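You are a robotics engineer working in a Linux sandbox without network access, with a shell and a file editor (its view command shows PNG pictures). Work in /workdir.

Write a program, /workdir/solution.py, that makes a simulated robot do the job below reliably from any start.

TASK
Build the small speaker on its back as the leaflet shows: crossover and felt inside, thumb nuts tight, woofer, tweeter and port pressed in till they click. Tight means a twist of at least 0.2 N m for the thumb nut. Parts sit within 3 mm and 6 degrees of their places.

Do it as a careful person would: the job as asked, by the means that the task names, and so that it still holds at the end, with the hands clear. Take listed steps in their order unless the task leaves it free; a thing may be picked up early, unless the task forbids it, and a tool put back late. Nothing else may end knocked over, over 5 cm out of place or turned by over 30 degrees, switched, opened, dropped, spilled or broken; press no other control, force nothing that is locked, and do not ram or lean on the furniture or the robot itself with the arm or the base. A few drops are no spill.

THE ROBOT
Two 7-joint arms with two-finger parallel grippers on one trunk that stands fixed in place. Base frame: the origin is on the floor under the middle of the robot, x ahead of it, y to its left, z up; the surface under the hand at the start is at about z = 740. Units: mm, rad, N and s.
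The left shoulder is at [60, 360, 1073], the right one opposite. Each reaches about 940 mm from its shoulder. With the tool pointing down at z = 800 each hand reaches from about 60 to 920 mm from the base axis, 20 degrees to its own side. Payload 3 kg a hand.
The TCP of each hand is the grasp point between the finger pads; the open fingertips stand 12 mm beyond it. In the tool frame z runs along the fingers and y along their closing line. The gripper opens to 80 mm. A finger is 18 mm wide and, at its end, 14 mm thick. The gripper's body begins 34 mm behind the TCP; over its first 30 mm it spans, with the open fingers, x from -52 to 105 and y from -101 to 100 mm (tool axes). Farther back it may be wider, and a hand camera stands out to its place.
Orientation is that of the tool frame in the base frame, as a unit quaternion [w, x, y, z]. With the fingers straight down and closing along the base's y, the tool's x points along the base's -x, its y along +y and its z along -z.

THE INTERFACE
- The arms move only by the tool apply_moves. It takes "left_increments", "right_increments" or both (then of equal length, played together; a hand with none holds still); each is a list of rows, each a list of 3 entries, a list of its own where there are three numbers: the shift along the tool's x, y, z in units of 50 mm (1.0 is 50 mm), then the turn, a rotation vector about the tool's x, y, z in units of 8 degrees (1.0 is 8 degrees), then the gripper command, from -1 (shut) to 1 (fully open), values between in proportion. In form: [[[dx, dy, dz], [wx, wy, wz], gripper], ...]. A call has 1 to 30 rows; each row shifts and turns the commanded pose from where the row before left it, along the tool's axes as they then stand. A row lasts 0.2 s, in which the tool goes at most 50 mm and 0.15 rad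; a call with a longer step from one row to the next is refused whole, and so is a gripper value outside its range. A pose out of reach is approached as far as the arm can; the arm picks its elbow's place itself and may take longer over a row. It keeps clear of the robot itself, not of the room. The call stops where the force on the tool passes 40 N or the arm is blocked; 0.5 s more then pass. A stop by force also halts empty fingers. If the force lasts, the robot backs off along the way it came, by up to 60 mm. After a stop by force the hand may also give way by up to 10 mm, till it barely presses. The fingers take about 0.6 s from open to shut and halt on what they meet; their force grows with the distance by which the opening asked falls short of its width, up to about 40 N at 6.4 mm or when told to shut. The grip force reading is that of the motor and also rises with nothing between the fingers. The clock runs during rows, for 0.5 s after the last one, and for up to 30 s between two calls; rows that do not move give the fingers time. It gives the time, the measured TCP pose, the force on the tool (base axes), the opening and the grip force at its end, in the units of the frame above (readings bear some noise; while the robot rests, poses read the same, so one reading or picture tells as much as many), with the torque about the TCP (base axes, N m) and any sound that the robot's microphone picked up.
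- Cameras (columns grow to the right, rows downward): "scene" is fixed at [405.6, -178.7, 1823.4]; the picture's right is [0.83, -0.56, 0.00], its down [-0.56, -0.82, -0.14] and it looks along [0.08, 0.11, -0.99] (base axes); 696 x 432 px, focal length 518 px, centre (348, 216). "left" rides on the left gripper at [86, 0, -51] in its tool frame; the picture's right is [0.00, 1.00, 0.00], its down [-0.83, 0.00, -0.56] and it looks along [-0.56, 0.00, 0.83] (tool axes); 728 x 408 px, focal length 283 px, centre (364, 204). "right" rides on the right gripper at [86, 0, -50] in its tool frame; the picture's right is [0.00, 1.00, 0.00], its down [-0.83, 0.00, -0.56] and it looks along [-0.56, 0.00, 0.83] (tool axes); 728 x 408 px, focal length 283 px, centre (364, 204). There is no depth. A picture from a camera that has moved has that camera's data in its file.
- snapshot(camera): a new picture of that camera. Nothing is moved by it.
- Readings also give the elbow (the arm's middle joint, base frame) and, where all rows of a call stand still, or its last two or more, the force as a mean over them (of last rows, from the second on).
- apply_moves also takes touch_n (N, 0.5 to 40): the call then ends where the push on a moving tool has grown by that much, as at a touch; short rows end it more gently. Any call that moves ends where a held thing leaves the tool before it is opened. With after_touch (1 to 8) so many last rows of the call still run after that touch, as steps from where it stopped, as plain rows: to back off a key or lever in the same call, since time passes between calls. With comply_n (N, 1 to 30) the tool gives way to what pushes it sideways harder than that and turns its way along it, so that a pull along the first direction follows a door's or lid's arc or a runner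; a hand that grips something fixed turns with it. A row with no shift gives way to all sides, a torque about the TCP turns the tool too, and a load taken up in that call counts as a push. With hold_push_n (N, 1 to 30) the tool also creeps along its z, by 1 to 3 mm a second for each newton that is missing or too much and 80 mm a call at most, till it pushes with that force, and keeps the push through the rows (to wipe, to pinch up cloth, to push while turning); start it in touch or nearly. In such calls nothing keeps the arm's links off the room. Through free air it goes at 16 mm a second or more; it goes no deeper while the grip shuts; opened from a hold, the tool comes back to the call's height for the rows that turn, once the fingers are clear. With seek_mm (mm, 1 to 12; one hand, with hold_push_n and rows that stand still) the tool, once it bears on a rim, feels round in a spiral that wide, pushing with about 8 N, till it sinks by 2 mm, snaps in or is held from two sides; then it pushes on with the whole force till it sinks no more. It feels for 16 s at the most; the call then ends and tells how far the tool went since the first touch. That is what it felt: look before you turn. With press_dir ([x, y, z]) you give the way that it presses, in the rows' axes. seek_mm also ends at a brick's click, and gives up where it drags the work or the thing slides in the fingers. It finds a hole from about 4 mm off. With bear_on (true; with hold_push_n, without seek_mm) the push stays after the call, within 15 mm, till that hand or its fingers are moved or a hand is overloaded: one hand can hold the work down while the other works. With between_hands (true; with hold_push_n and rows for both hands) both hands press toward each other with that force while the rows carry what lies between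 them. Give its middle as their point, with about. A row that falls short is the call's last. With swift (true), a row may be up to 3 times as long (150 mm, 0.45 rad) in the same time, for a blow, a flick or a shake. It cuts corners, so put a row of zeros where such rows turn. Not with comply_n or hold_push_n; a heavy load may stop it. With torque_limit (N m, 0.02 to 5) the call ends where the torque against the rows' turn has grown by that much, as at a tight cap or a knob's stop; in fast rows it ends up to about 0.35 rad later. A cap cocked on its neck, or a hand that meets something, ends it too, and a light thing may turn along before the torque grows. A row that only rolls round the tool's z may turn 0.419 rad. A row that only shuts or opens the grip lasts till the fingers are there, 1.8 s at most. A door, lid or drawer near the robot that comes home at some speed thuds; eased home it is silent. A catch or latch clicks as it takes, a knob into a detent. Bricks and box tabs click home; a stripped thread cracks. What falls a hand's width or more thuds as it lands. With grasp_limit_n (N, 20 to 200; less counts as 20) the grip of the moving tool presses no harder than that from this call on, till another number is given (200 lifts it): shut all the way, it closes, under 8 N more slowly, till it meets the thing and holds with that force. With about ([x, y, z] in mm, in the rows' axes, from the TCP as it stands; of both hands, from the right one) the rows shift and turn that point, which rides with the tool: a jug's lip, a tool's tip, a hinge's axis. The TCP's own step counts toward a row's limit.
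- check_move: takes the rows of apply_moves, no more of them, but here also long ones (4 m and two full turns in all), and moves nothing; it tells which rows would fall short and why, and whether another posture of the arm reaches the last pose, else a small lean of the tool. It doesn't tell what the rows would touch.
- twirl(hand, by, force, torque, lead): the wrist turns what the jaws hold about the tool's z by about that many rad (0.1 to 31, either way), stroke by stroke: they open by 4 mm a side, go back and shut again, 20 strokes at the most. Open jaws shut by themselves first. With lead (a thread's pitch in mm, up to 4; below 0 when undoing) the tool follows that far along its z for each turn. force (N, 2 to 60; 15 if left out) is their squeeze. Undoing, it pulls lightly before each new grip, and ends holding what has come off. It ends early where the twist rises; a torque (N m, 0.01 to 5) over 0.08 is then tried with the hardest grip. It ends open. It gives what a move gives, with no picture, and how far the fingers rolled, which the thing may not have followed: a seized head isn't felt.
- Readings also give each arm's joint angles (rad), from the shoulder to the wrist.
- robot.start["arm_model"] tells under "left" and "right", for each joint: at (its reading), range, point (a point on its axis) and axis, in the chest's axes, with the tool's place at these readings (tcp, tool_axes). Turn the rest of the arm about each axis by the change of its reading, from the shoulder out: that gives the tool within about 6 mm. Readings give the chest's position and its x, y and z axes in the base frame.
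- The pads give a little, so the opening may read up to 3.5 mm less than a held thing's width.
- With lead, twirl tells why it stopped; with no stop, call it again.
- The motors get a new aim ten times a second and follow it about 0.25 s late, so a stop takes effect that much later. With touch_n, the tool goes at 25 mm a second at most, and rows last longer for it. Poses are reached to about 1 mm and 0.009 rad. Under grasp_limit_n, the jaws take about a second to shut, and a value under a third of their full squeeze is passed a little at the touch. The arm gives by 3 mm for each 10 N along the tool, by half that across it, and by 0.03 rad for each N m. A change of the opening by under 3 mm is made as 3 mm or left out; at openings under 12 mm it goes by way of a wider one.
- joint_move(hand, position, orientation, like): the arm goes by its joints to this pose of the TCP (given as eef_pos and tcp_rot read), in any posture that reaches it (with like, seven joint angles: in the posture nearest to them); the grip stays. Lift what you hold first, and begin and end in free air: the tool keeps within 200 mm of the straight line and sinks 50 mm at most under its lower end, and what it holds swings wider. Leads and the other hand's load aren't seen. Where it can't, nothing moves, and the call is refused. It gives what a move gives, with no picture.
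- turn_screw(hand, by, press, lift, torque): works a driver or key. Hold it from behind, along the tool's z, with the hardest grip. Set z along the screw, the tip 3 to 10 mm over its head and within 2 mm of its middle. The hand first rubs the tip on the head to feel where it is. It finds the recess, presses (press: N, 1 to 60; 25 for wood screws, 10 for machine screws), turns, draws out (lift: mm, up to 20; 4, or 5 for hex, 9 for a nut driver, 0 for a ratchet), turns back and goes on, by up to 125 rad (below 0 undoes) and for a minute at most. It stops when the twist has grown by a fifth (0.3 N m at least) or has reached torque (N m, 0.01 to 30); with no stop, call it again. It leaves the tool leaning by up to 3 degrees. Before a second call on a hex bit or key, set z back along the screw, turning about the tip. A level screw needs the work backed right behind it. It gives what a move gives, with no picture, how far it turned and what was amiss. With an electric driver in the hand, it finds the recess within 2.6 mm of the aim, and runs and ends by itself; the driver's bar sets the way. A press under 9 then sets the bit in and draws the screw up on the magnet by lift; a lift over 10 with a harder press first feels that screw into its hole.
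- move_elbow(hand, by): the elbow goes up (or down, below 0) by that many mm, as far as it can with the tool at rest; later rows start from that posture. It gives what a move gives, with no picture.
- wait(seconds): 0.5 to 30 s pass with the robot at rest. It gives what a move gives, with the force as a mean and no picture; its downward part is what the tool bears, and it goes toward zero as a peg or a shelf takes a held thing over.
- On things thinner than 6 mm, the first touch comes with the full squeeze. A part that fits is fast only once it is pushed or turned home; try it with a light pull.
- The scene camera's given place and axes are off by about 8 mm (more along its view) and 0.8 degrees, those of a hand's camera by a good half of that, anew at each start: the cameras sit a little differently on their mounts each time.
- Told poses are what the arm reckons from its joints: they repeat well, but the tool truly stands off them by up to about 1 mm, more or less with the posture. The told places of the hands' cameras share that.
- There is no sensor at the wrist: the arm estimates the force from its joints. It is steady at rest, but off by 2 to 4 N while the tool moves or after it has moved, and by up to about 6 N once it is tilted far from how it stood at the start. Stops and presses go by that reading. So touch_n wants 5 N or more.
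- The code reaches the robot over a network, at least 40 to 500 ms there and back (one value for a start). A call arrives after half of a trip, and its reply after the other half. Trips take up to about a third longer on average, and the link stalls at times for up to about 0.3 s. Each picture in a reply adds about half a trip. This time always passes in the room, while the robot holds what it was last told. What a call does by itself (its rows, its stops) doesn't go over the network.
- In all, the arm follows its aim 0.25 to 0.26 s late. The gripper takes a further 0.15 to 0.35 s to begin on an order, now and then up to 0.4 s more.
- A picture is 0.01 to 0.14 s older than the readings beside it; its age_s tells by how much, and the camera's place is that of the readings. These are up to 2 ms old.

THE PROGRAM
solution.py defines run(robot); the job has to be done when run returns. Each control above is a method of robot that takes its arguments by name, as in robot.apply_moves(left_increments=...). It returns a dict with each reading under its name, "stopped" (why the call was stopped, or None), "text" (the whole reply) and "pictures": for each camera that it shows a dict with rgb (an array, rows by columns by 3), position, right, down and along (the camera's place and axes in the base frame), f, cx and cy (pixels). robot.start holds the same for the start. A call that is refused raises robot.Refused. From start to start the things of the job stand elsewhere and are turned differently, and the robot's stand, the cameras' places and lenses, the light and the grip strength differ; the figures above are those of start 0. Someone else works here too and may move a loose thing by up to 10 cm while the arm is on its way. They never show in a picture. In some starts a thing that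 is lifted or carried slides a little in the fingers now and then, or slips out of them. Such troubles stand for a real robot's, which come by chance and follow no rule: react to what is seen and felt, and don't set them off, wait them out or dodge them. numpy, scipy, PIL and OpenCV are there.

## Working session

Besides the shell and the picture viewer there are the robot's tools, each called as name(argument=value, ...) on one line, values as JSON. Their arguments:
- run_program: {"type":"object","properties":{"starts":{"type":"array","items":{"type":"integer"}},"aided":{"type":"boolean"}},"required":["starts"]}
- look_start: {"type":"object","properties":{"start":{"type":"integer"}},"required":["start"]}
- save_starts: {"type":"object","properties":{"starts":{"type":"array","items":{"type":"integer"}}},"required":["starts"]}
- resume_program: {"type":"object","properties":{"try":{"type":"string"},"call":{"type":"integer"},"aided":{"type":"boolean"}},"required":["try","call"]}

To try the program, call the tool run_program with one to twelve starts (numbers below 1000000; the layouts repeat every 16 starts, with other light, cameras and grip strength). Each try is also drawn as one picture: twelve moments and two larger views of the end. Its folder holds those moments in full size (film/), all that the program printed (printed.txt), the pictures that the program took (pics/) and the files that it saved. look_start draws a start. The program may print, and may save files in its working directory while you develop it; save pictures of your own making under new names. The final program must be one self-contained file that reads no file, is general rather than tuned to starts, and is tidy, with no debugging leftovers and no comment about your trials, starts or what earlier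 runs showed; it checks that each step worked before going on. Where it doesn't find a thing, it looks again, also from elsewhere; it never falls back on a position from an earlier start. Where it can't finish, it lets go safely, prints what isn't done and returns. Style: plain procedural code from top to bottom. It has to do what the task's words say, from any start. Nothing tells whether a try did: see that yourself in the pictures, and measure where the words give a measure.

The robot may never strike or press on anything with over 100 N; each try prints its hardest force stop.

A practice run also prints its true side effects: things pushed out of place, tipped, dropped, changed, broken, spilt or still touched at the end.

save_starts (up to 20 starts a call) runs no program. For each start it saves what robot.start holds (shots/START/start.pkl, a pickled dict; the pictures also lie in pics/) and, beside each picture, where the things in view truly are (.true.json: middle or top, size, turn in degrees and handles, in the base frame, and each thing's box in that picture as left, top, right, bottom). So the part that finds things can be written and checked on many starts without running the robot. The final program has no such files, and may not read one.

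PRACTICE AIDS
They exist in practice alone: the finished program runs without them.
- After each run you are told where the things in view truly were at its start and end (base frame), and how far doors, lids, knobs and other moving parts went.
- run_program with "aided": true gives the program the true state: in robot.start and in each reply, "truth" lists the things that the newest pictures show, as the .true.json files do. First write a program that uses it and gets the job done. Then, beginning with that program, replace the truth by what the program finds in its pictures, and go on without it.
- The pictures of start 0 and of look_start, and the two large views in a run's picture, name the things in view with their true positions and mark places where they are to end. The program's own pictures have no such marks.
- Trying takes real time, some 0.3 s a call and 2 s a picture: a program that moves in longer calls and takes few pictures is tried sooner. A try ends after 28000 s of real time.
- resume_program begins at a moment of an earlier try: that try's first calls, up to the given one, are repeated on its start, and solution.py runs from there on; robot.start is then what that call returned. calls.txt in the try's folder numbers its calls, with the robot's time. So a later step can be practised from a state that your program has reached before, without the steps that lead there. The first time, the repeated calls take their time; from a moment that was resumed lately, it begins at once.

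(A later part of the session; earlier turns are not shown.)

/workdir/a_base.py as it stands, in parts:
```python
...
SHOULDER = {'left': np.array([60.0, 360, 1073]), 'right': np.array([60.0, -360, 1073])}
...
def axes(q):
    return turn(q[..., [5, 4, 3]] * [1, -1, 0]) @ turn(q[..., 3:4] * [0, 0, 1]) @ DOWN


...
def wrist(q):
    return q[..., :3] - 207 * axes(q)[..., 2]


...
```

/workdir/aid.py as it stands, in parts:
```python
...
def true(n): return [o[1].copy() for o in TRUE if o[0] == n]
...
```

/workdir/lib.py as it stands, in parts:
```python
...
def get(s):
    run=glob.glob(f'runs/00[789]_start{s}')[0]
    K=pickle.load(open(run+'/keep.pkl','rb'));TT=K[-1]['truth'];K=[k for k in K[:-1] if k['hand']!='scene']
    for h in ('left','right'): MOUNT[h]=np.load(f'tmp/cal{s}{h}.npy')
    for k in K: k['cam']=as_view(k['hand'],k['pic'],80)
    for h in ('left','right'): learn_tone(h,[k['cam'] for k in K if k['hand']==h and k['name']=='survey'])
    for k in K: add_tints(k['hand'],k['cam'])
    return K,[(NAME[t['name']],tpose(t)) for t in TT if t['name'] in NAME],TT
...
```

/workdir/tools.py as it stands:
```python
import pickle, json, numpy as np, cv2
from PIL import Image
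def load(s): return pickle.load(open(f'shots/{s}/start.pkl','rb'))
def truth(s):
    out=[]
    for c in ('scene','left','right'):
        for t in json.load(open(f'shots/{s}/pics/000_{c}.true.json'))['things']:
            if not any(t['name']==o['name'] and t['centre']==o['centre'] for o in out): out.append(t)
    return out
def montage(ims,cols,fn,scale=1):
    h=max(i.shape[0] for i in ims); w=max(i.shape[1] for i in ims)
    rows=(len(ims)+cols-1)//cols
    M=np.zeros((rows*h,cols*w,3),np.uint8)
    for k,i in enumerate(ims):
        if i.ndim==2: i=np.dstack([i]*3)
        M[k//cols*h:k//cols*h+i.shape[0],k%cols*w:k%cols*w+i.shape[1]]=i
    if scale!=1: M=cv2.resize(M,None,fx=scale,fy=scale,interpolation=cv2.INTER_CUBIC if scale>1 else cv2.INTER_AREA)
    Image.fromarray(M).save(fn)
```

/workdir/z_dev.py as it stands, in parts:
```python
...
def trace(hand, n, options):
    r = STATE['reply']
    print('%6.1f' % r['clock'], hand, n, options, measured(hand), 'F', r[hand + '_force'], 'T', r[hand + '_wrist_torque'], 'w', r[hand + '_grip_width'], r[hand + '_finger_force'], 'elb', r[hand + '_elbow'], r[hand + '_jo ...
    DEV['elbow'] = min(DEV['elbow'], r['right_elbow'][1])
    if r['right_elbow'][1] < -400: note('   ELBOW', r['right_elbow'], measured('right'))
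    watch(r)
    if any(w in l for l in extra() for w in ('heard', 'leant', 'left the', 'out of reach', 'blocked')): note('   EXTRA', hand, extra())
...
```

```bash
cd /workdir && for s in 32 36 37 39 41; do echo == $s; grep -B4 "left the tool" runs/026_start$s/trace.txt | sed -e 's/ T \[.*\] w / w /' -e 's/ elb.*\] \(None\|stopped\)/ \1/' | cut -c1-150 | tail -12; done; cat runs/026_start37/printed.txt | head
```

```text
== 32
  58.1 left 21 {'touch_n': 9} [610.1  64.2 795.6 -50.8  -0.1   0. ] F [1.0, 0.4, 0.5] w 45.0 0.0 None []
  59.4 left 1 {} [608.   63.5 795.2 -52.   -0.1  -0.1] F [1.4, 0.2, 0.5] w 45.0 0.0 None []
  61.2 left 6 {'touch_n': 9} [607.5  63.5 765.4 -51.8  -0.1  -0.1] F [3.4, 0.7, 1.2] w 45.0 0.0 None []
  62.4 left 1 {} [607.6  63.4 764.9 -51.8  -0.1   0.1] F [3.0, 1.0, 1.4] w 23.8 33.4 None []
  63.8 left 7 {} [608.   63.3 843.  -52.   -0.1   0.1] F [1.9, 0.7, -1.5] w 0.0 25.8 stopped in row 5 (left hand): the held thing left the tool; the c
--
 199.0 right 1 {} [519.3  95.9 800.   28.6  -0.1   0.1] F [1.1, 0.6, 0.7] w 45.0 0.1 None []
 200.8 right 6 {'touch_n': 9} [518.7  96.  769.8  28.6  -0.1   0.1] F [1.1, 0.5, 1.4] w 45.0 0.0 None []
 202.0 right 1 {} [518.6  95.9 769.9  28.6  -0.1   0.1] F [1.1, 0.7, 1.4] w 23.8 33.2 None []
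 204.2 right 7 {} [519.   95.7 898.8  28.6  -0.2  -0.1] F [-0.4, -0.1, 1.6] w 23.8 33.9 None []
 206.5 right 7 {} [561.9  -5.9 949.9  12.6  -0.    0.1] F [0.0, 0.9, 2.8] w 0.0 26.7 stopped in row 5 (right hand): the held thing left the tool; the 
== 36
  86.8 right 22 {'touch_n': 9} [517.4  96.8 801.3   5.4   0.2   0.1] F [1.4, 1.3, 0.3] w 44.6 0.0 None []
  88.5 right 1 {} [514.   99.  801.4   4.9   0.2   0.1] F [1.3, 0.3, -1.5] w 44.6 0.1 None []
  90.5 right 6 {'touch_n': 9} [514.3  99.  771.5   4.9   0.2   0.1] F [1.0, -0.1, -0.2] w 44.6 0.0 None []
  92.4 right 1 {} [514.3  99.  771.7   4.9   0.2   0.1] F [1.0, 0.0, -0.1] w 23.4 33.0 None []
  95.4 right 7 {} [513.7  99.  901.9   4.9   0.2   0.1] F [1.3, 0.8, -1.4] w 0.0 23.6 stopped in row 7 (right hand): the held thing left the tool; the
== 37
  55.4 right 20 {'touch_n': 9} [487.   19.1 800.2  59.9   0.2   0.1] F [0.0, -0.7, -0.7] w 45.0 0.0 None []
  56.7 right 1 {} [488.1  17.7 800.5  60.3   0.2   0.1] F [0.0, 0.4, 0.5] w 45.0 0.0 None []
  58.5 right 6 {'touch_n': 9} [488.2  18.4 769.8  60.4   0.2   0.1] F [-0.4, -0.2, 0.9] w 45.0 0.0 None []
  59.8 right 1 {} [488.2  18.3 769.8  60.4   0.2   0.1] F [-0.5, -0.3, 0.8] w 23.5 33.5 None []
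  61.5 right 7 {} [487.4  17.9 856.1  60.4   0.3   0.2] F [-1.6, 0.7, 0.0] w 0.0 25.8 stopped in row 5 (right hand): the held thing left the tool; the
--
 108.3 right 1 {} [510.3   8.4 800.4 -29.4   0.1  -0. ] F [-0.8, -0.5, 0.6] w 44.5 0.1 None []
 110.1 right 6 {'touch_n': 9} [510.8   8.3 770.3 -29.4   0.1  -0. ] F [-1.6, 0.3, 0.1] w 44.5 0.0 None []
 112.0 right 1 {} [510.9   8.3 770.3 -29.4   0.1  -0. ] F [-1.7, 0.3, 0.1] w 23.5 34.3 None []
 114.3 right 7 {} [510.    8.  900.8 -29.4   0.1  -0. ] F [-1.3, -0.5, -0.9] w 23.5 34.1 None []
 117.5 right 7 {} [ 652.2 -114.6  990.5   -4.9   -0.2    0.2] F [-0.2, -0.2, 0.2] w 0.0 26.4 stopped in row 7 (right hand): the held thing left the to
== 39
 478.0 right 24 {'touch_n': 9} [601.8 104.6 784.9  39.8  -0.2   0.2] F [0.4, 0.6, 1.2] w 44.5 0.0 None ['hardest press of base, trunk or arm so far: 4
 479.1 right 1 {} [601.8 104.5 784.9  39.7  -0.2   0.2] F [0.5, 0.5, 1.3] w 44.5 0.0 None ['hardest press of base, trunk or arm so far: 43 N', 'stops 
 480.9 right 6 {'touch_n': 9} [601.7 104.6 754.   39.8  -0.2   0.2] F [0.1, 0.7, 1.1] w 44.5 0.0 None ['hardest press of base, trunk or arm so far: 43
 482.6 right 1 {} [601.7 104.7 754.2  39.8  -0.2   0.2] F [0.0, 0.6, 1.0] w 24.0 37.2 None ['hardest press of base, trunk or arm so far: 43 N', 'stops
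 484.2 right 8 {} [601.6 104.4 828.6  39.7  -0.1   0.2] F [1.0, 0.9, -0.6] w 0.0 28.9 stopped in row 5 (right hand): the held thing left the tool; the
--
1020.7 right 24 {'touch_n': 9} [457.9  68.3 785.   74.9  -0.1  -0.1] F [0.9, 1.7, 0.5] w 44.5 0.0 None ['hardest press of base, trunk or arm so far: 4
1021.9 right 1 {} [459.3  68.1 784.9  74.9  -0.2  -0.1] F [0.4, 2.0, -0.1] w 44.5 0.1 None ['hardest press of base, trunk or arm so far: 43 N', 'stops
1023.7 right 6 {'touch_n': 9} [458.4  68.6 754.1  74.9  -0.2  -0.1] F [0.3, 2.2, 1.1] w 44.5 0.1 None ['hardest press of base, trunk or arm so far: 43
1024.9 right 1 {} [458.5  68.7 754.4  74.9  -0.2  -0.1] F [0.8, 1.9, 0.8] w 23.5 37.6 None ['hardest press of base, trunk or arm so far: 43 N', 'stops
1026.3 right 8 {} [458.5  68.5 820.5  74.9   0.    0. ] F [0.7, 0.3, -0.9] w 0.0 28.7 stopped in row 4 (right hand): the held thing left the tool; the
== 41
 185.1 right 1 {} [550.2  63.5 797.2 -39.4   0.1  -0. ] F [0.4, 1.6, 0.9] w 75.5 0.0 None []
 186.9 right 6 {'touch_n': 9} [550.   63.5 767.5 -39.4   0.1  -0. ] F [0.0, 0.0, 1.3] w 75.5 0.0 None []
 188.9 right 1 {} [550.2  63.5 767.3 -39.4   0.1   0.1] F [0.8, 0.4, 0.8] w 55.1 29.6 None []
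 191.1 right 7 {} [549.9  63.5 899.5 -39.4   0.1  -0. ] F [0.6, 0.0, 0.1] w 55.1 29.3 None []
 193.9 right 7 {} [591.  -55.9 961.5 -10.7  -0.1  -0.2] F [0.3, 0.6, 0.1] w 0.0 0.1 stopped in row 6 (right hand): the held thing left the tool; the c
--
1396.3 left 1 {} [768.6  56.3 778.6 -34.4  -0.2   0.2] F [-0.3, -2.6, -0.1] w 57.0 29.3 None []
1398.5 left 7 {} [769.   56.6 900.3 -34.4  -0.2   0.2] F [-1.7, -1.7, -1.8] w 57.0 28.8 None []
1401.4 left 4 {} [654.8  80.4 900.5 -34.4   0.1  -0.1] F [0.3, -2.1, -2.2] w 57.0 28.9 None []
1402.4 left 0 joint [654.9  80.  899.6 -34.4   0.1  -0.1] F [0.1, -1.5, -1.6] w 57.0 28.6 None []
1405.4 left 25 {'touch_n': 6} [654.8  79.8 836.2 -34.6  -0.   -0.1] F [-2.8, -1.2, -0.1] w 47.0 0.1 stopped in row 14 (left hand): the held thing left
crossover: a move of the right hand ended early: stopped in row 5 (right hand): the held thing left the tool; the commanded pose is now the measured one
crossover: a move of the right hand ended early: stopped in row 7 (right hand): the held thing left the tool; the commanded pose is now the measured one
crossover: the crossover was not found
crossover: the crossover was not found
Not done: crossover, felt, baffle, thumb nut 1 on its stud, thumb nut 1 tight, thumb nut 2 on its stud, thumb nut 2 tight, thumb nut 3 on its stud, thumb nut 3 tight, thumb nut 4 on its stud, thumb nut 4 tight, port, woofer, tweeter
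```

```bash
cd /workdir && cat > tmp/s2.py <<'E'
import re,glob,numpy as np
np.set_printoptions(precision=2,suppress=True,linewidth=200)
seen=set()
for f in sorted(glob.glob('runs/026_*/trace.txt')):
    prev=None
    for l in open(f):
        m=re.match(r'\s*([\d.]+) (\w+) (\d+) (\{.*?\}|joint) \[(.*?)\] F.*elb (\[.*?\]) (\[.*?\])',l)
        if not m or m[2]!='right': continue
        q=np.array(m[5].split(),float); e=np.array(eval(m[6])); j=np.array(eval(m[7]))
        key=(f,)+tuple((q[:3]/30).round())+(round(e[1]/10),)
        if e[1]<-388 and key not in seen:
            seen.add(key); print(f[14:16],m[1],m[4][:5],q[:4].round(),'elb',e.round(),j[:4],'from',prev[0][:4].round(),prev[1][:3])
        prev=q,j
E
python tmp/s2.py | head -50; grep -E "leant" runs/026_start3[59]/trace.txt runs/026_start41/trace.txt | sed -e 's/ T \[.*\] w / w /' | cut -c1-330 | head
```

```text
32 129.3 {} [ 410. -319. 1040.    0.] elb [ -42. -393. 1382.] [ 0.23 -0.59 -0.11  2.72] from [ 440. -320. 1040.    0.] [ 0.23 -0.48 -0.12]
32 1401.9 {} [ 440. -320. 1042.   -0.] elb [  -7. -394. 1391.] [ 0.28 -0.48 -0.17  2.62] from [700. -56. 900. 100.] [0.44 0.68 0.  ]
32 1419.3 {} [ 410. -320. 1042.    0.] elb [ -39. -401. 1381.] [ 0.27 -0.59 -0.15  2.71] from [ 440. -320. 1042.    0.] [ 0.28 -0.48 -0.17]
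33 180.8 {} [ 411. -320. 1039.    0.] elb [ -41. -391. 1382.] [ 0.22 -0.58 -0.1   2.72] from [ 440. -320. 1039.    0.] [ 0.22 -0.48 -0.11]
33 972.5 {} [ 439. -319. 1040.    0.] elb [  -9. -392. 1391.] [ 0.26 -0.48 -0.15  2.64] from [764. -13. 902.  27.] [0.45 0.97 0.02]
33 988.1 {} [ 410. -319. 1040.    0.] elb [ -41. -398. 1381.] [ 0.26 -0.59 -0.14  2.72] from [ 440. -319. 1040.    0.] [ 0.26 -0.48 -0.15]
33 1023.5 {} [ 439. -320. 1040.    0.] elb [  -8. -397. 1390.] [ 0.3  -0.49 -0.19  2.64] from [766. -16. 901.  24.] [ 0.47  1.   -0.01]
35 287.9 {} [ 439. -320. 1040.   -0.] elb [  -9. -397. 1390.] [ 0.29 -0.49 -0.19  2.64] from [490. -25. 900.  31.] [0.59 0.24 0.07]
35 302.6 {} [ 409. -320. 1039.    0.] elb [ -41. -404. 1381.] [ 0.28 -0.59 -0.17  2.72] from [ 440. -320. 1040.    0.] [ 0.29 -0.48 -0.18]
35 401.7 {} [ 409. -320. 1040.    0.] elb [ -42. -393. 1381.] [ 0.23 -0.59 -0.11  2.72] from [ 440. -320. 1040.    0.] [ 0.24 -0.48 -0.13]
36 99.0 {} [ 440. -320. 1040.   -0.] elb [  -4. -413. 1389.] [ 0.41 -0.49 -0.29  2.63] from [514.  99. 902.   5.] [0.77 0.49 0.02]
36 919.5 {} [ 456. -301. 1035.    1.] elb [  22. -423. 1391.] [ 0.56 -0.44 -0.41  2.59] from [713. -34. 900.  15.] [ 0.7   0.78 -0.32]
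36 921.0 {} [ 444. -315. 1040.    0.] elb [   4. -431. 1387.] [ 0.54 -0.5  -0.41  2.62] from [ 456. -301. 1035.    1.] [ 0.56 -0.44 -0.41]
36 947.6 {} [ 433. -315. 1037.    1.] elb [  -6. -423. 1387.] [ 0.46 -0.52 -0.33  2.65] from [ 444. -315. 1040.    0.] [ 0.54 -0.5  -0.41]
37 65.9 {} [ 440. -320. 1040.   -0.] elb [  -8. -390. 1391.] [ 0.25 -0.48 -0.14  2.63] from [488.  17. 900.  60.] [0.62 0.3  0.1 ]
37 81.7 {} [ 411. -320. 1040.    0.] elb [ -40. -395. 1382.] [ 0.24 -0.58 -0.13  2.71] from [ 440. -320. 1040.    0.] [ 0.25 -0.48 -0.14]
37 174.4 {} [ 340. -200. 1039.    0.] elb [ -72. -410. 1368.] [ 0.42 -0.7   0.1   2.79] from [ 440. -319. 1040.    0.] [ 0.26 -0.48 -0.15]
39 92.4 {} [ 440. -321. 1040.   -0.] elb [  -9. -391. 1391.] [ 0.26 -0.48 -0.15  2.63] from [713. -57. 951.  98.] [0.41 0.65 0.03]
39 136.1 {} [ 411. -321. 1040.    0.] elb [ -40. -396. 1382.] [ 0.25 -0.58 -0.13  2.71] from [ 441. -321. 1040.    0.] [ 0.26 -0.48 -0.15]
39 202.8 {} [ 411. -320. 1040.    0.] elb [ -41. -392. 1382.] [ 0.22 -0.58 -0.11  2.72] from [ 440. -319. 1041.    0.] [ 0.23 -0.48 -0.12]
39 316.8 {} [ 439. -321. 1040.   -0.] elb [  -8. -400. 1390.] [ 0.32 -0.49 -0.21  2.64] from [445. -70. 900.  28.] [0.61 0.09 0.04]
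41 61.0 {} [ 440. -319. 1039.    0.] elb [  -6. -401. 1390.] [ 0.33 -0.48 -0.21  2.63] from [ 472. -140.  899.  -12.] [ 0.49  0.06 -0.  ]
41 1378.8 {} [ 442. -320. 1041.    0.] elb [  -1. -414. 1389.] [ 0.42 -0.49 -0.3   2.62] from [ 647. -101.  950.  -10.] [ 0.57  0.41 -0.17]
41 1569.8 {} [ 410. -319. 1040.    0.] elb [ -41. -390. 1382.] [ 0.21 -0.58 -0.1   2.72] from [ 440. -319. 1040.    0.] [ 0.22 -0.48 -0.11]
41 1694.0 {} [ 439. -320. 1039.   -0.] elb [  -9. -392. 1391.] [ 0.26 -0.48 -0.15  2.64] from [655.  95. 899.  35.] [0.58 0.82 0.1 ]
44 130.1 {} [ 408. -320. 1038.   -0.] elb [ -43. -393. 1381.] [ 0.22 -0.59 -0.11  2.72] from [ 439. -320. 1039.   -0.] [ 0.23 -0.48 -0.12]
44 202.7 {} [ 441. -320. 1040.    0.] elb [  -7. -390. 1391.] [ 0.26 -0.47 -0.15  2.63] from [ 719. -319. 1040.    0.] [ 0.19  0.37 -0.15]
44 233.7 {} [ 410. -320. 1039.    0.] elb [ -41. -397. 1381.] [ 0.25 -0.59 -0.13  2.72] from [ 440. -320. 1040.    0.] [ 0.26 -0.48 -0.15]
44 1064.8 {} [ 440. -320. 1039.    0.] elb [  -6. -415. 1388.] [ 0.41 -0.5  -0.3   2.64] from [ 571. -177.  900.   15.] [ 0.54  0.24 -0.19]
44 1185.7 {} [ 441. -319. 1041.   -0.] elb [  -4. -404. 1390.] [ 0.35 -0.48 -0.24  2.62] from [ 610. -129.  950.    1.] [ 0.5   0.29 -0.11]
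runs/026_start35/trace.txt: 137.8 left 6 {'touch_n': 9} [ 864.2    6.6  775.3 -194.    45.5  -11.5] F [3.6, 0.4, 1.7] w 44.9 0.0 elb [368.9, 262.1, 1033.0] [0.232, 1.45, 0.298, 0.759, -1.162, 0.234, -2.19] None ['the left forearm leant on something, up to 29 N']
runs/026_start35/trace.txt: 139.0 left 1 {} [ 863.2    3.6  776.3 -193.8   45.9  -11.6] F [3.5, 0.3, 2.7] w 23.3 25.9 elb [369.0, 260.9, 1033.2] [0.241, 1.449, 0.284, 0.759, -1.171, 0.229, -2.166] None ['the left forearm leant on something, up to 32 N', 'hardest press of base, trunk or arm so far: 32 N']
runs/026_start35/trace.txt: 141.6 left 10 {} [ 863.1    6.7  961.6 -193.9   45.2  -11.3] F [1.8, -1.7, 1.2] w 23.3 26.1 elb [362.1, 291.2, 1177.0] [0.108, 1.016, 0.449, 1.131, -1.115, 0.377, -2.262] None ['the left forearm leant on something, up to 28 N', 'hardest press of base, trunk or arm so far: 32 N']
runs/026_start39/trace.txt: 114.1 left 6 {'touch_n': 9} [ 895.6  184.6  787.1 -192.5   54.6   -1.3] F [-0.4, 0.0, -0.1] w 76.0 0.0 elb [381.0, 302.0, 1080.0] [0.236, 1.3, -0.229, 0.913, -1.525, -0.007, -1.545] stopped in row 6 (left hand): the arm was blocked (forearm on something outside); the commanded pose is now the measured
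runs/026_start39/trace.txt: 116.7 left 10 {} [ 896.7  186.4  979.1 -192.4   54.2   -1.1] F [0.2, 1.5, -0.5] w 76.0 0.0 elb [351.0, 328.0, 1218.1] [0.093, 0.857, 0.059, 1.293, -1.215, 0.124, -2.096] None ['the left forearm leant on something, up to 12 N', 'hardest press of base, trunk or arm so far: 43 N', 'stops so far: 1']
runs/026_start39/trace.txt: 180.5 left 6 {'touch_n': 9} [ 896.   184.8  787.7 -192.3   54.6   -1.3] F [-0.8, 1.0, 0.3] w 76.0 0.1 elb [381.1, 301.2, 1079.1] [0.241, 1.304, -0.239, 0.909, -1.504, -0.012, -1.553] stopped in row 6 (left hand): the arm was blocked (forearm on something outside); the commanded pose is now the measure
runs/026_start39/trace.txt: 183.2 left 10 {} [ 896.6  185.2  979.4 -192.3   54.3   -1.3] F [-1.4, 1.3, 0.3] w 76.0 0.0 elb [350.9, 327.1, 1218.0] [0.098, 0.857, 0.052, 1.293, -1.208, 0.12, -2.094] None ['the left forearm leant on something, up to 13 N', 'hardest press of base, trunk or arm so far: 43 N', 'stops so far: 2']
```

```bash
cd /workdir && python - <<'E'
import pickle,glob,numpy as np
np.set_printoptions(precision=3,suppress=True,linewidth=200)
f=sorted(glob.glob('shots/*/start.pkl'))[0]
S=pickle.load(open(f,'rb'))
for h in ('left','right'):
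    print(h); 
    m=S['arm_model'][h]
    print({k:v for k,v in m.items()} if isinstance(m,dict) else m)
E
cat tmp/p4.py; ls shots | head -30; python - <<'E'
import json,glob
for s in (3,7):
    f=glob.glob(f'/workdir/shots/{s}/pics/*scene*.true.json')
    if f:
        T=json.load(open(f[0])); T=T['things'] if isinstance(T,dict) and 'things' in T else T
        print(s,[(t['name'],t.get('centre'),t.get('size')) for t in T])
E
```

```text
left
{'at': [0.21852, 0.29409, 0.10105, 1.72316, -0.03264, 1.12486, 0.32899], 'range': [[-2.86234, 2.86234], [-1.72788, 1.72788], [-2.86234, 2.86234], [0.10472, 3.03687], [-2.86234, 2.86234], [-0.57596, 3.12414], [-3.64774, 2.07694]], 'point': [[60.0, 360.0, 0.0], [60.0, 360.0, 0.0], [149.4, 340.1, 302.4], [224.3, 315.0, 278.7], [586.7, 194.0, 187.8], [586.7, 194.0, 187.8], [670.1, 165.5, 80.9]], 'axis': [[0.0, 0.0, -1.0], [0.2168, 0.9762, 0.0], [-0.2829, 0.0628, -0.9571], [0.31, 0.9503, -0.0292], [-0.8542, 0.2919, 0.4303], [0.3235, 0.9462, 0.0003], [-0.0011, 0.0001, 1.0]], 'slides': [False, False, False, False, False, False, False], 'tcp': [670.2, 165.5, -19.1], 'tool_axes': [[-1.0, 0.0004, -0.0011], [0.0004, 1.0, -0.0001], [0.0011, -0.0001, -1.0]]}
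right
{'at': [0.02147, -0.2508, 0.02601, 2.4768, 0.00925, 0.91682, 0.04014], 'range': [[-2.86234, 2.86234], [-1.72788, 1.72788], [-2.86234, 2.86234], [0.10472, 3.03687], [-2.86234, 2.86234], [-0.57596, 3.12414], [-3.64774, 2.07694]], 'point': [[60.0, -360.0, 0.0], [60.0, -360.0, 0.0], [-18.4, -361.7, 306.1], [61.4, -357.8, 326.6], [415.8, -342.4, 158.0], [415.8, -342.4, 158.0], [503.6, -338.7, 50.9]], 'axis': [[0.0, 0.0, 1.0], [-0.0214, 0.9998, 0.0], [-0.2481, -0.0053, 0.9687], [-0.0466, 0.9989, -0.0065], [0.7922, 0.033, -0.6094], [-0.041, 0.9992, 0.0008], [-0.0014, 0.0008, -1.0]], 'slides': [False, False, False, False, False, False, False], 'tcp': [503.4, -338.6, -49.1], 'tool_axes': [[-1.0, -0.001, 0.0014], [-0.001, 1.0, 0.0008], [-0.0014, 0.0008, -1.0]]}
import sys,time; sys.path.insert(0,'.')
from lib import *
D=pickle.load(open('tmp/layouts.pkl','rb'))
def show(g):
    w,h,q,m=g; a=np.radians(q[3]); l=q[4]*np.cos(a)+q[5]*np.sin(a); c=-q[4]*np.sin(a)+q[5]*np.cos(a)
    return f'{h[0]} m{m:.0f} y{q[3]:.0f} l{l:.0f} c{c:.0f} s{stretch(h,q)[0]:.0f}'
def reloc(t,extra=[]):
    g=any_grasp(t,THINGS)
    if g[3]<5:
        g2=any_grasp(t,big_things())
        if g2[3]>g[3]+2:
            for o in without(t,small_parts()):
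                if clearance(distance_field([o],t['x'],240),g2[2][None],GRIPS[t['name']][2])[0]<5: out.append('BLK'); reloc(o,extra)
            g=any_grasp(t,THINGS)
    q,x=free_spot(g[1],g[2],t['x'],GRIPS[t['name']][2],without(t,THINGS)+extra)
    out.append(f"{t['name'][:3]}({t['x'][0]:.0f},{t['x'][1]:.0f}) {show(g)}->({x[0]:.0f},{x[1]:.0f}) s{stretch(g[1],q)[0]:.0f} y{q[3]:.0f}"); t['x']=x
for L in range(int(sys.argv[1]),int(sys.argv[2])):
    t0=time.time(); out=[]
    THINGS[:]=[dict(name=n,x=x.copy()) for n,x in D[L]]
    goal,inway=cabinet_goal(); cab=named('cabinet')[0]
    out.append(f"drag {(goal-cab['x'])[:2]} {time.time()-t0:.0f}s")
    for t in inway: reloc(t,sweep(cab,goal))
    cab['x']=goal; out.append('||')
    for name in ('crossover','felt','baffle','nut','nut','nut','nut','port','woofer','tweeter'):
        if name=='baffle': b=named('baffle')[0]; b['name']='rest'; b['x'][2]=740; continue
        t=max(named(name),key=lambda t:fitting_grasp(t,THINGS)[0])
        for k in range(3):
            if fitting_grasp(t,THINGS)[0]>4: break
            reloc(t)
        else: out.append('FAIL')
        THINGS[:]=without(t,THINGS)
    print(L,' | '.join(out),round(time.time()-t0,1),flush=True)
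0
1
10
11
12
13
14
15
2
3
4
5
6
7
8
9
3 [('speaker cabinet', [782.0, -143.0, 789.0], [124.0, 208.0, 99.0]), ('crossover board', [867.0, 5.0, 754.0], [70.0, 44.0, 28.0]), ('felt block', [568.0, -18.0, 753.0], [56.0, 66.0, 26.0]), ('baffle board', [782.0, -316.0, 766.0], [124.0, 196.0, 9.0]), ('woofer', [680.0, 96.0, 759.0], [58.0, 58.0, 38.0]), ('tweeter', [773.0, 104.0, 752.0], [42.0, 42.0, 24.0]), ('port tube', [556.0, -121.0, 758.0], [31.0, 31.0, 36.0]), ('thumb nut', [519.0, 71.0, 747.0], [25.0, 25.0, 14.0]), ('thumb nut', [736.0, 8.0, 747.0], [25.0, 25.0, 14.0]), ('thumb nut', [643.0, -316.0, 747.0], [25.0, 25.0, 14.0]), ('thumb nut', [578.0, -378.0, 747.0], [25.0, 25.0, 14.0]), ('short glass valve', [741.0, 255.0, 788.0], [32.0, 32.0, 84.0]), ('lamp lens', [672.0, 184.0, 754.0], [22.0, 22.0, 20.0]), ('control knob', [672.0, 231.0, 754.0], [27.0, 26.0, 20.0]), ('metal valve', [803.0, 195.0, 779.0], [32.0, 32.0, 66.0]), ('control knob', [672.0, 278.0, 754.0], [27.0, 26.0, 20.0])]
7 [('speaker cabinet', [673.0, -61.0, 789.0], [124.0, 208.0, 99.0]), ('crossover board', [437.0, -50.0, 754.0], [70.0, 44.0, 28.0]), ('felt block', [918.0, 185.0, 753.0], [56.0, 66.0, 26.0]), ('baffle board', [596.0, -235.0, 766.0], [124.0, 196.0, 9.0]), ('woofer', [725.0, 80.0, 759.0], [58.0, 58.0, 38.0]), ('tweeter', [519.0, -6.0, 752.0], [42.0, 42.0, 24.0]), ('port tube', [440.0, 116.0, 758.0], [31.0, 31.0, 36.0]), ('thumb nut', [459.0, 68.0, 747.0], [25.0, 25.0, 14.0]), ('thumb nut', [601.0, 105.0, 747.0], [25.0, 25.0, 14.0]), ('thumb nut', [754.0, -308.0, 747.0], [25.0, 25.0, 14.0]), ('thumb nut', [678.0, -415.0, 747.0], [25.0, 25.0, 14.0]), ('baffle rest', [574.0, -236.0, 751.0], [100.0, 121.0, 22.0]), ('short glass valve', [641.0, 305.0, 788.0], [32.0, 32.0, 84.0]), ('metal valve', [703.0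, 245.0, 779.0], [32.0, 32.0, 66.0]), ('tall glass valve', [765.0, 305.0, 802.0], [43.0, 43.0, 112.0]), ('transformer module', [703.0, 305.0, 775.0], [35.0, 35.0, 58.0])]
```

```bash
cd /workdir && cat > tmp/fk.py <<'E'
import pickle,glob,numpy as np
from scipy.spatial.transform import Rotation as Rot
np.set_printoptions(precision=2,suppress=True,linewidth=200)
S=pickle.load(open('shots/0/start.pkl','rb'))
def fk(h,j):
    m=S['arm_model'][h]; R=np.eye(3); t=np.zeros(3); P=[];A=[]
    for p,a,q0,q in zip(m['point'],m['axis'],m['at'],j):
        p=R@np.array(p)+t; a=R@np.array(a); P.append(p+[0,0,1073]); A.append(a)
        r=Rot.from_rotvec(a/np.linalg.norm(a)*(q-q0)).as_matrix(); R=r@R; t=r@(t-p)+p
    return np.array(P),np.array(A),R@np.array(m['tcp'])+t+[0,0,1073]
if __name__=='__main__':
  for j in ([0.232, 1.45, 0.298, 0.759, -1.162, 0.234, -2.19],[0.236, 1.3, -0.229, 0.913, -1.525, -0.007, -1.545]):
    P,A,t=fk('left',j); print('elbow',P[3],'W',P[5],'a5',A[4],'a6',A[5],'p7',P[6],'tcp',t)
E
python tmp/fk.py; ls runs/026_start39/film runs/026_start35/film; python - <<'E'
from PIL import Image
import glob
a=Image.open('/workdir/start0/pics/000_scene.png').convert('RGB'); print(a.size)
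E
```

```text
elbow [ 369.03  262.11 1032.81] W [702.07 121.71 879.17] a5 [-0.73  0.38  0.57] a6 [0.68 0.43 0.59] p7 [794.23  24.55 843.66] tcp [864.98   6.5  775.33]
elbow [ 381.36  301.98 1080.16] W [740.04 274.9  922.52] a5 [-0.82  0.01  0.58] a6 [ 0.56 -0.23  0.79] p7 [814.04 187.35 844.7 ] tcp [895.46 185.53 786.67]
runs/026_start35/film:
00_0s.png
01_21s.png
02_65s.png
03_82s.png
04_104s.png
05_124s.png
06_159s.png
07_191s.png
08_240s.png
09_282s.png
10_361s.png
11_422s.png

runs/026_start39/film:
00_0s.png
01_60s.png
02_92s.png
03_140s.png
04_213s.png
05_300s.png
06_374s.png
07_526s.png
08_726s.png
09_944s.png
10_1047s.png
11_1175s.png
(696, 432)
```

View /workdir/runs/026_start35/film.png

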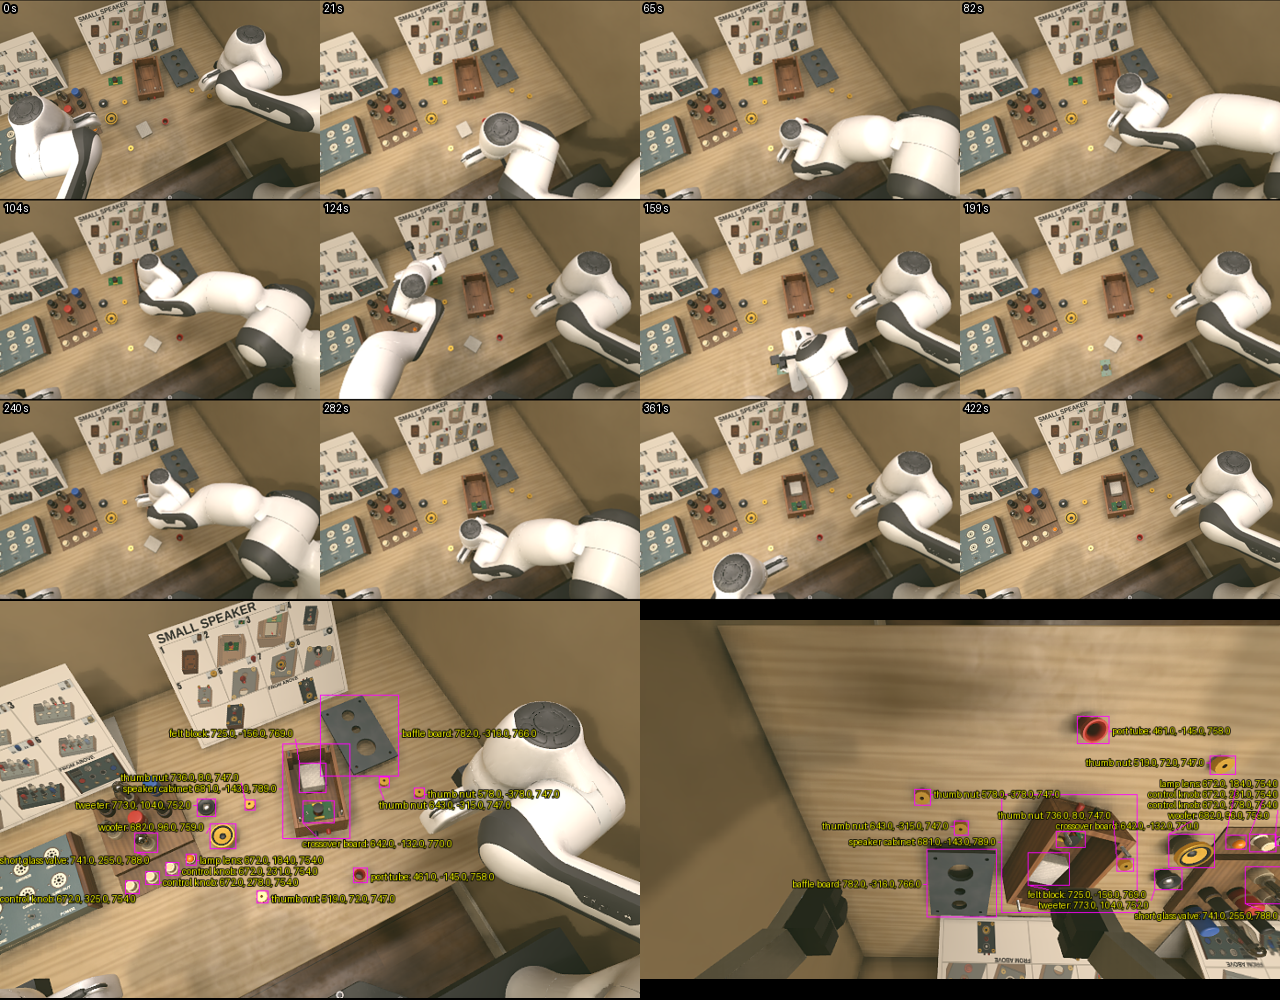

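```bash
cd /workdir && awk '$1>141 && $1<166' runs/026_start35/trace.txt | sed -e 's/ T \[.*\] w / w /' | cut -c1-260; grep -E "^ *(15[0-9]|16[0-5])\.[0-9] " runs/026_start35/log.txt | grep -v EXTRA | cut -c1-200; echo; grep -E "^ *(29[0-9]|30[0-9])\.[0-9] " runs/026_start39/log.txt | grep -v EXTRA | cut -c1-200
cat > tmp/s3.py <<'E'
exec(open('lib.py').read()); import re,sys; sys.path.insert(0,'tmp'); from fk import fk
def unit(v): return v/np.linalg.norm(v,axis=-1,keepdims=True)
def forearm(hand,q):
    z=axes(q)[...,2]; P=wrist(q); f=P-SHOULDER[hand]
    f=unit(f*[1,1,0])
    for _ in range(4):
        u=unit(f-z*(f*z).sum(-1,keepdims=True)); W=P-88*u; d=W-SHOULDER[hand]; D=np.linalg.norm(d,axis=-1,keepdims=True)
        pitch=np.arcsin(d[...,2:]/D)-np.arccos(np.clip((D**2+47624)/(785.6*D),-1,1))-0.21
        f=unit(d*[1,1,0])*np.cos(pitch)+[0,0,1]*np.sin(pitch)
    return W,f,np.cross(z,u)*(1 if hand=='left' else -1),np.degrees(np.arccos((f*z).sum(-1)))
seen=set()
for f in sorted(glob.glob('runs/02[4-6]_*/trace.txt')):
    for l in open(f):
        m=re.match(r'\s*([\d.]+) (\w+) (\d+) (\{.*?\}|joint) \[(.*?)\] F.*elb (\[.*?\]) (\[.*?\])',l)
        if not m: continue
        q=np.array(m[5].split(),float); j=np.array(eval(m[7])); h=m[2]
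        key=(h,)+tuple((q/[60,60,60,40,8,8]).round())
        if key in seen or q[2]>830 or (np.hypot(*q[4:])<8 and len(seen)>2): continue
        seen.add(key)
        P,A,t=fk(h,j); W,fd,b,ang=forearm(h,q); bt=A[5]*(-1 if h=='left' else 1)
        print(f[5:8],f[14:16],h,q.round(),'W',P[5].round(),'dW',(W-P[5]).round(),'b',bt,b,'j6 %.0f %.0f'%(np.degrees(j[5]),ang))
E
python tmp/s3.py
```

```text
 141.6 left 10 {} [ 863.1    6.7  961.6 -193.9   45.2  -11.3] F [1.8, -1.7, 1.2] w 23.3 26.1 elb [362.1, 291.2, 1177.0] [0.108, 1.016, 0.449, 1.131, -1.115, 0.377, -2.262] None ['the left forearm leant on something, up to 28 N', 'hardest press of base, trunk o
 143.0 left 1 {} [ 863.6    6.   969.9 -193.9   45.2  -11.3] F [4.3, -0.6, 0.4] w 23.3 25.5 elb [360.9, 290.8, 1179.0] [0.105, 1.007, 0.461, 1.129, -1.105, 0.387, -2.278] None ['hardest press of base, trunk or arm so far: 32 N']
 148.8 left 21 {} [ 413.8   46.7  971.3 -104.2   11.2   45.3] F [3.9, -1.4, 1.2] w 23.3 25.7 elb [170.9, 255.0, 1362.1] [0.515, 0.246, 0.466, 2.079, -0.665, 1.518, -0.541] None ['hardest press of base, trunk or arm so far: 32 N']
 150.4 left 0 joint [ 413.5   44.9  970.  -104.2   11.4   45.2] F [1.7, -0.5, -1.3] w 23.3 25.7 elb [215.2, 282.0, 1349.0] [0.065, 0.377, 0.969, 2.059, -0.798, 1.625, -0.436] None ['hardest press of base, trunk or arm so far: 32 N']
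 156.7 left 39 {'touch_n': 6} [ 413.6   45.1  837.1 -104.2   11.4   45.2] F [2.8, -0.1, 1.6] w 23.3 26.1 elb [284.9, 256.1, 1286.1] [0.19, 0.667, 0.805, 2.053, -0.984, 1.515, -0.237] stopped in row 29 (left hand): the force on the tool changed by as much as wa
 158.6 left 7 {} [ 414.1   45.8  969.5 -104.2   11.3   45.2] F [2.3, -0.2, -0.1] w 23.3 26.1 elb [215.0, 282.1, 1349.9] [0.066, 0.375, 0.963, 2.061, -0.796, 1.621, -0.438] None ['hardest press of base, trunk or arm so far: 32 N']
 161.7 left 2 {} [ 413.2   45.5  969.8 -104.2   11.4   45.2] F [4.0, -1.7, 0.5] w 23.3 25.8 elb [214.0, 281.9, 1350.1] [0.068, 0.374, 0.963, 2.063, -0.796, 1.621, -0.438] None ['hardest press of base, trunk or arm so far: 32 N']
 162.6 left 0 joint [ 413.3   45.5  969.8 -104.2   11.4   45.2] F [2.6, 0.2, 1.9] w 23.3 25.8 elb [224.0, 286.9, 1346.1] [0.012, 0.41, 1.03, 2.058, -0.824, 1.649, -0.417] None ['hardest press of base, trunk or arm so far: 32 N']
 150.4 hover left [ 413.8   45.1  775.3 -104.1   11.3   45.1] err [-0.3 -0.2  0.  -0.1  0.   0.2] elbow [215.2, 282.0, 1349.0]
 156.7 put down crossover [ 413.8   45.1  775.3 -104.1   11.3   45.1] z 837.1 [2.8, -0.1, 1.6]
 156.7 TROUBLE crossover the crossover met something on its way down 
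 162.6 hover left [ 413.8   45.1  775.3 -104.1   11.3   45.1] err [-0.5  0.4 -0.2 -0.1  0.   0.2] elbow [224.0, 286.9, 1346.1]

 291.0    pic 26 right [445. -70. 798.  12.   0.   0.]
 291.0 find felt [445.3 -71.4 740.  102.8] from guess [ 0.3 -1.4  0.   0.7] score 0.44 match 0.73 err [-0.7 -0.4  0.  -0.2] tilt 0
 295.8 picked felt right [445.3 -71.4 768.   12.8   0.    0. ] err [ 0.3  0.5 -1.4  0.1  0.   0. ] width 55.1 [-0.4, 0.7, 0.6]
 295.8    pic 27 right [445.3 -71.4 768.   12.8   0.    0. ]
 295.8 in hand felt [445.5 -70.3 740.  103.3] match 0.63 err [-0.5 -0.3  0.   0.3] tilt 0
 300.5 hover right [648.2 -66.8 990.    8.    0.    0. ] err [-0.4 -0.2 -1.8 -0.   0.2 -0.1] elbow [242.8, -278.1, 1331.0]
 300.5    pic 28 right [648.2 -66.8 990.    8.    0.    0. ]
 300.5 in hand felt [650.1 -65.4 961.7  98.3] match 0.48 err [ 1.1 -0.4 -0.3  0.3] tilt 0
 300.5   offset [  0.5   0.4 -27.1  90.5] [ 2.2 -0.   0.  -0.2]
 300.5 TROUBLE felt the felt slid in the fingers 
 305.1 hover right [445.  -70.  768.   27.8   0.    0. ] err [-0.3  0.   0.1 -0.2 -0.1 -0.1] elbow [149.9, -294.0, 1380.0]
024 35 right [566. -21. 790.   0.   0.   0.] W [505. -84. 997.] dW [-12.  14.  -0.] b [-0.71  0.7  -0.  ] [-0.56  0.83 -0.  ] j6 33 31
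024 35 right [492. -26. 760.  32.   0.  -0.] W [442. -98. 968.] dW [-21.  18.  -1.] b [-0.83  0.55 -0.01] [-0.62  0.79 -0.  ] j6 24 21
024 35 left [ 555. -121.  806.  -44.    0.    0.] W [ 502.  -50. 1012.] dW [-10.  -9.   0.] b [-0.8 -0.6 -0. ] [-0.7  -0.72 -0.  ] j6 44 43
024 35 left [ 860.    4.  822. -195.   45.  -12.] W [685. 111. 915.] dW [45. 18. 41.] b [-0.63 -0.61 -0.48] [-0.69  0.07 -0.72] j6 5 20
024 35 left [ 860.    4.  797. -195.   45.  -12.] W [685. 110. 891.] dW [47. 19. 43.] b [-0.63 -0.61 -0.48] [-0.68  0.1  -0.73] j6 5 21
026 32 left [562.  22. 798. -64.   4.  -8.] W [487. 116. 988.] dW [-22. -32.   3.] b [-0.73 -0.69  0.05] [-0.37 -0.92  0.11] j6 21 20
026 32 left [562.  21. 798. -65.   4.  -9.] W [488. 116. 989.] dW [-22. -33.   3.] b [-0.73 -0.68  0.05] [-0.36 -0.92  0.11] j6 21 20
026 32 left [521.  95. 768. -36.   8.  -6.] W [435. 181. 957.] dW [-24. -33.   0.] b [-0.76 -0.65 -0.04] [-0.38 -0.92  0.04] j6 7 5
026 33 right [855. -82. 790.  12.  19.   6.] W [ 709. -128.  955.] dW [ 1. -4. -0.] b [-0.3   0.95  0.  ] [-0.34  0.94 -0.01] j6 36 36
026 33 right [631. -23. 778.  30.  16.  11.] W [498. -98. 943.] dW [-4. 11.  1.] b [-0.44  0.9   0.06] [-0.32  0.94  0.1 ] j6 6 6
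026 33 right [ 574. -180.  788.   14.   15.    4.] W [ 442. -224.  964.] dW [ 74. -58.  16.] b [-0.34  0.94 -0.03] [-0.97  0.08 -0.25] j6 0 8
026 33 right [519. -86. 779.  29.  14.   8.] W [ 400. -158.  955.] dW [155.  62.  45.] b [-0.54  0.84 -0.02] [ 0.21 -0.97 -0.08] j6 -2 21
026 33 right [ 826. -482.  786.  -63.    4.   -9.] W [ 724. -441.  982.] dW [-1. -9.  2.] b [ 0.12  0.98 -0.14] [ 0.01  0.99 -0.15] j6 47 47
026 33 right [ 611. -401.  766.   -3.   10.   -0.] W [ 489. -393.  955.] dW [0. 2. 0.] b [0.08 1.   0.  ] [0.1  1.   0.01] j6 8 8
026 33 left [ 877.   54.  803. -222.   31.  -12.] W [711. 140. 929.] dW [-11. -20.  -2.] b [-0.54 -0.83 -0.14] [-0.35 -0.94  0.01] j6 23 20
026 35 left [ 414.   45.  822. -104.   11.   45.] W [ 375.  -39. 1026.] dW [-20.   0.  -4.] b [-0.98  0.11 -0.15] [-0.95 -0.06 -0.31] j6 88 70
026 35 left [ 414.   45.  777. -104.   11.   45.] W [379. -40. 982.] dW [-21.   1.  -4.] b [-0.98  0.14 -0.11] [-0.96 -0.03 -0.28] j6 86 66
026 39 left [ 889.  187.  796. -192.   53.   -1.] W [736. 275. 936.] dW [ 35. -50.  49.] b [-0.58  0.23 -0.78] [-0.23  0.92 -0.33] j6 -1 19
026 39 left [ 891.  189.  805. -195.   36.    2.] W [716. 242. 937.] dW [-1. -1. -2.] b [-0.53 -0.74 -0.41] [-0.51 -0.76 -0.39] j6 17 16
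026 39 left [ 420.  -78.  805. -165.   30.   19.] W [ 339.  -69. 1014.] dW [-12.   5.  -5.] b [-0.83  0.43 -0.34] [-0.86  0.3  -0.41] j6 71 46
026 41 right [581.  10. 791.  66. -10. -22.] W [ 558.   30. 1013.] dW [-3.  3.  1.] b [-0.75  0.65 -0.13] [-0.72  0.68 -0.15] j6 70 69
026 41 right [579.  93. 790.  41. -18. -16.] W [ 585.   92. 1014.] dW [-3.  3.  0.] b [-0.68  0.73  0.02] [-0.66  0.75 -0.  ] j6 84 84
026 41 right [ 778. -120.  792.  -33.  -12.   19.] W [ 736. -192. 1000.] dW [-0. -3. -0.] b [0.02 0.94 0.33] [-0.03  0.94  0.34] j6 70 69
026 41 right [ 522. -267.  787.   -3.  -20.   10.] W [ 511. -296. 1010.] dW [-0.  0.  0.] b [0.14 0.98 0.14] [0.14 0.98 0.14] j6 46 46
026 44 left [905. 117. 824. 115.  31. -36.] W [731. 190. 947.] dW [ 4. -8. 10.] b [ 0.23 -0.66  0.71] [ 0.35 -0.58  0.73] j6 25 30
026 44 left [905. 117. 796. 116.  31. -36.] W [732. 190. 918.] dW [ 5. -8. 11.] b [ 0.23 -0.66  0.72] [ 0.36 -0.57  0.74] j6 25 31
026 44 left [682.  53. 825. 116.  31. -37.] W [ 575.  102. 1016.] dW [-1. -1. -0.] b [0.87 0.22 0.44] [0.87 0.21 0.44] j6 8 18
026 44 left [683.  52. 767. 116.  31. -37.] W [585. 103. 963.] dW [-5. -2. -2.] b [0.88 0.32 0.35] [0.88 0.27 0.4 ] j6 11 20
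```

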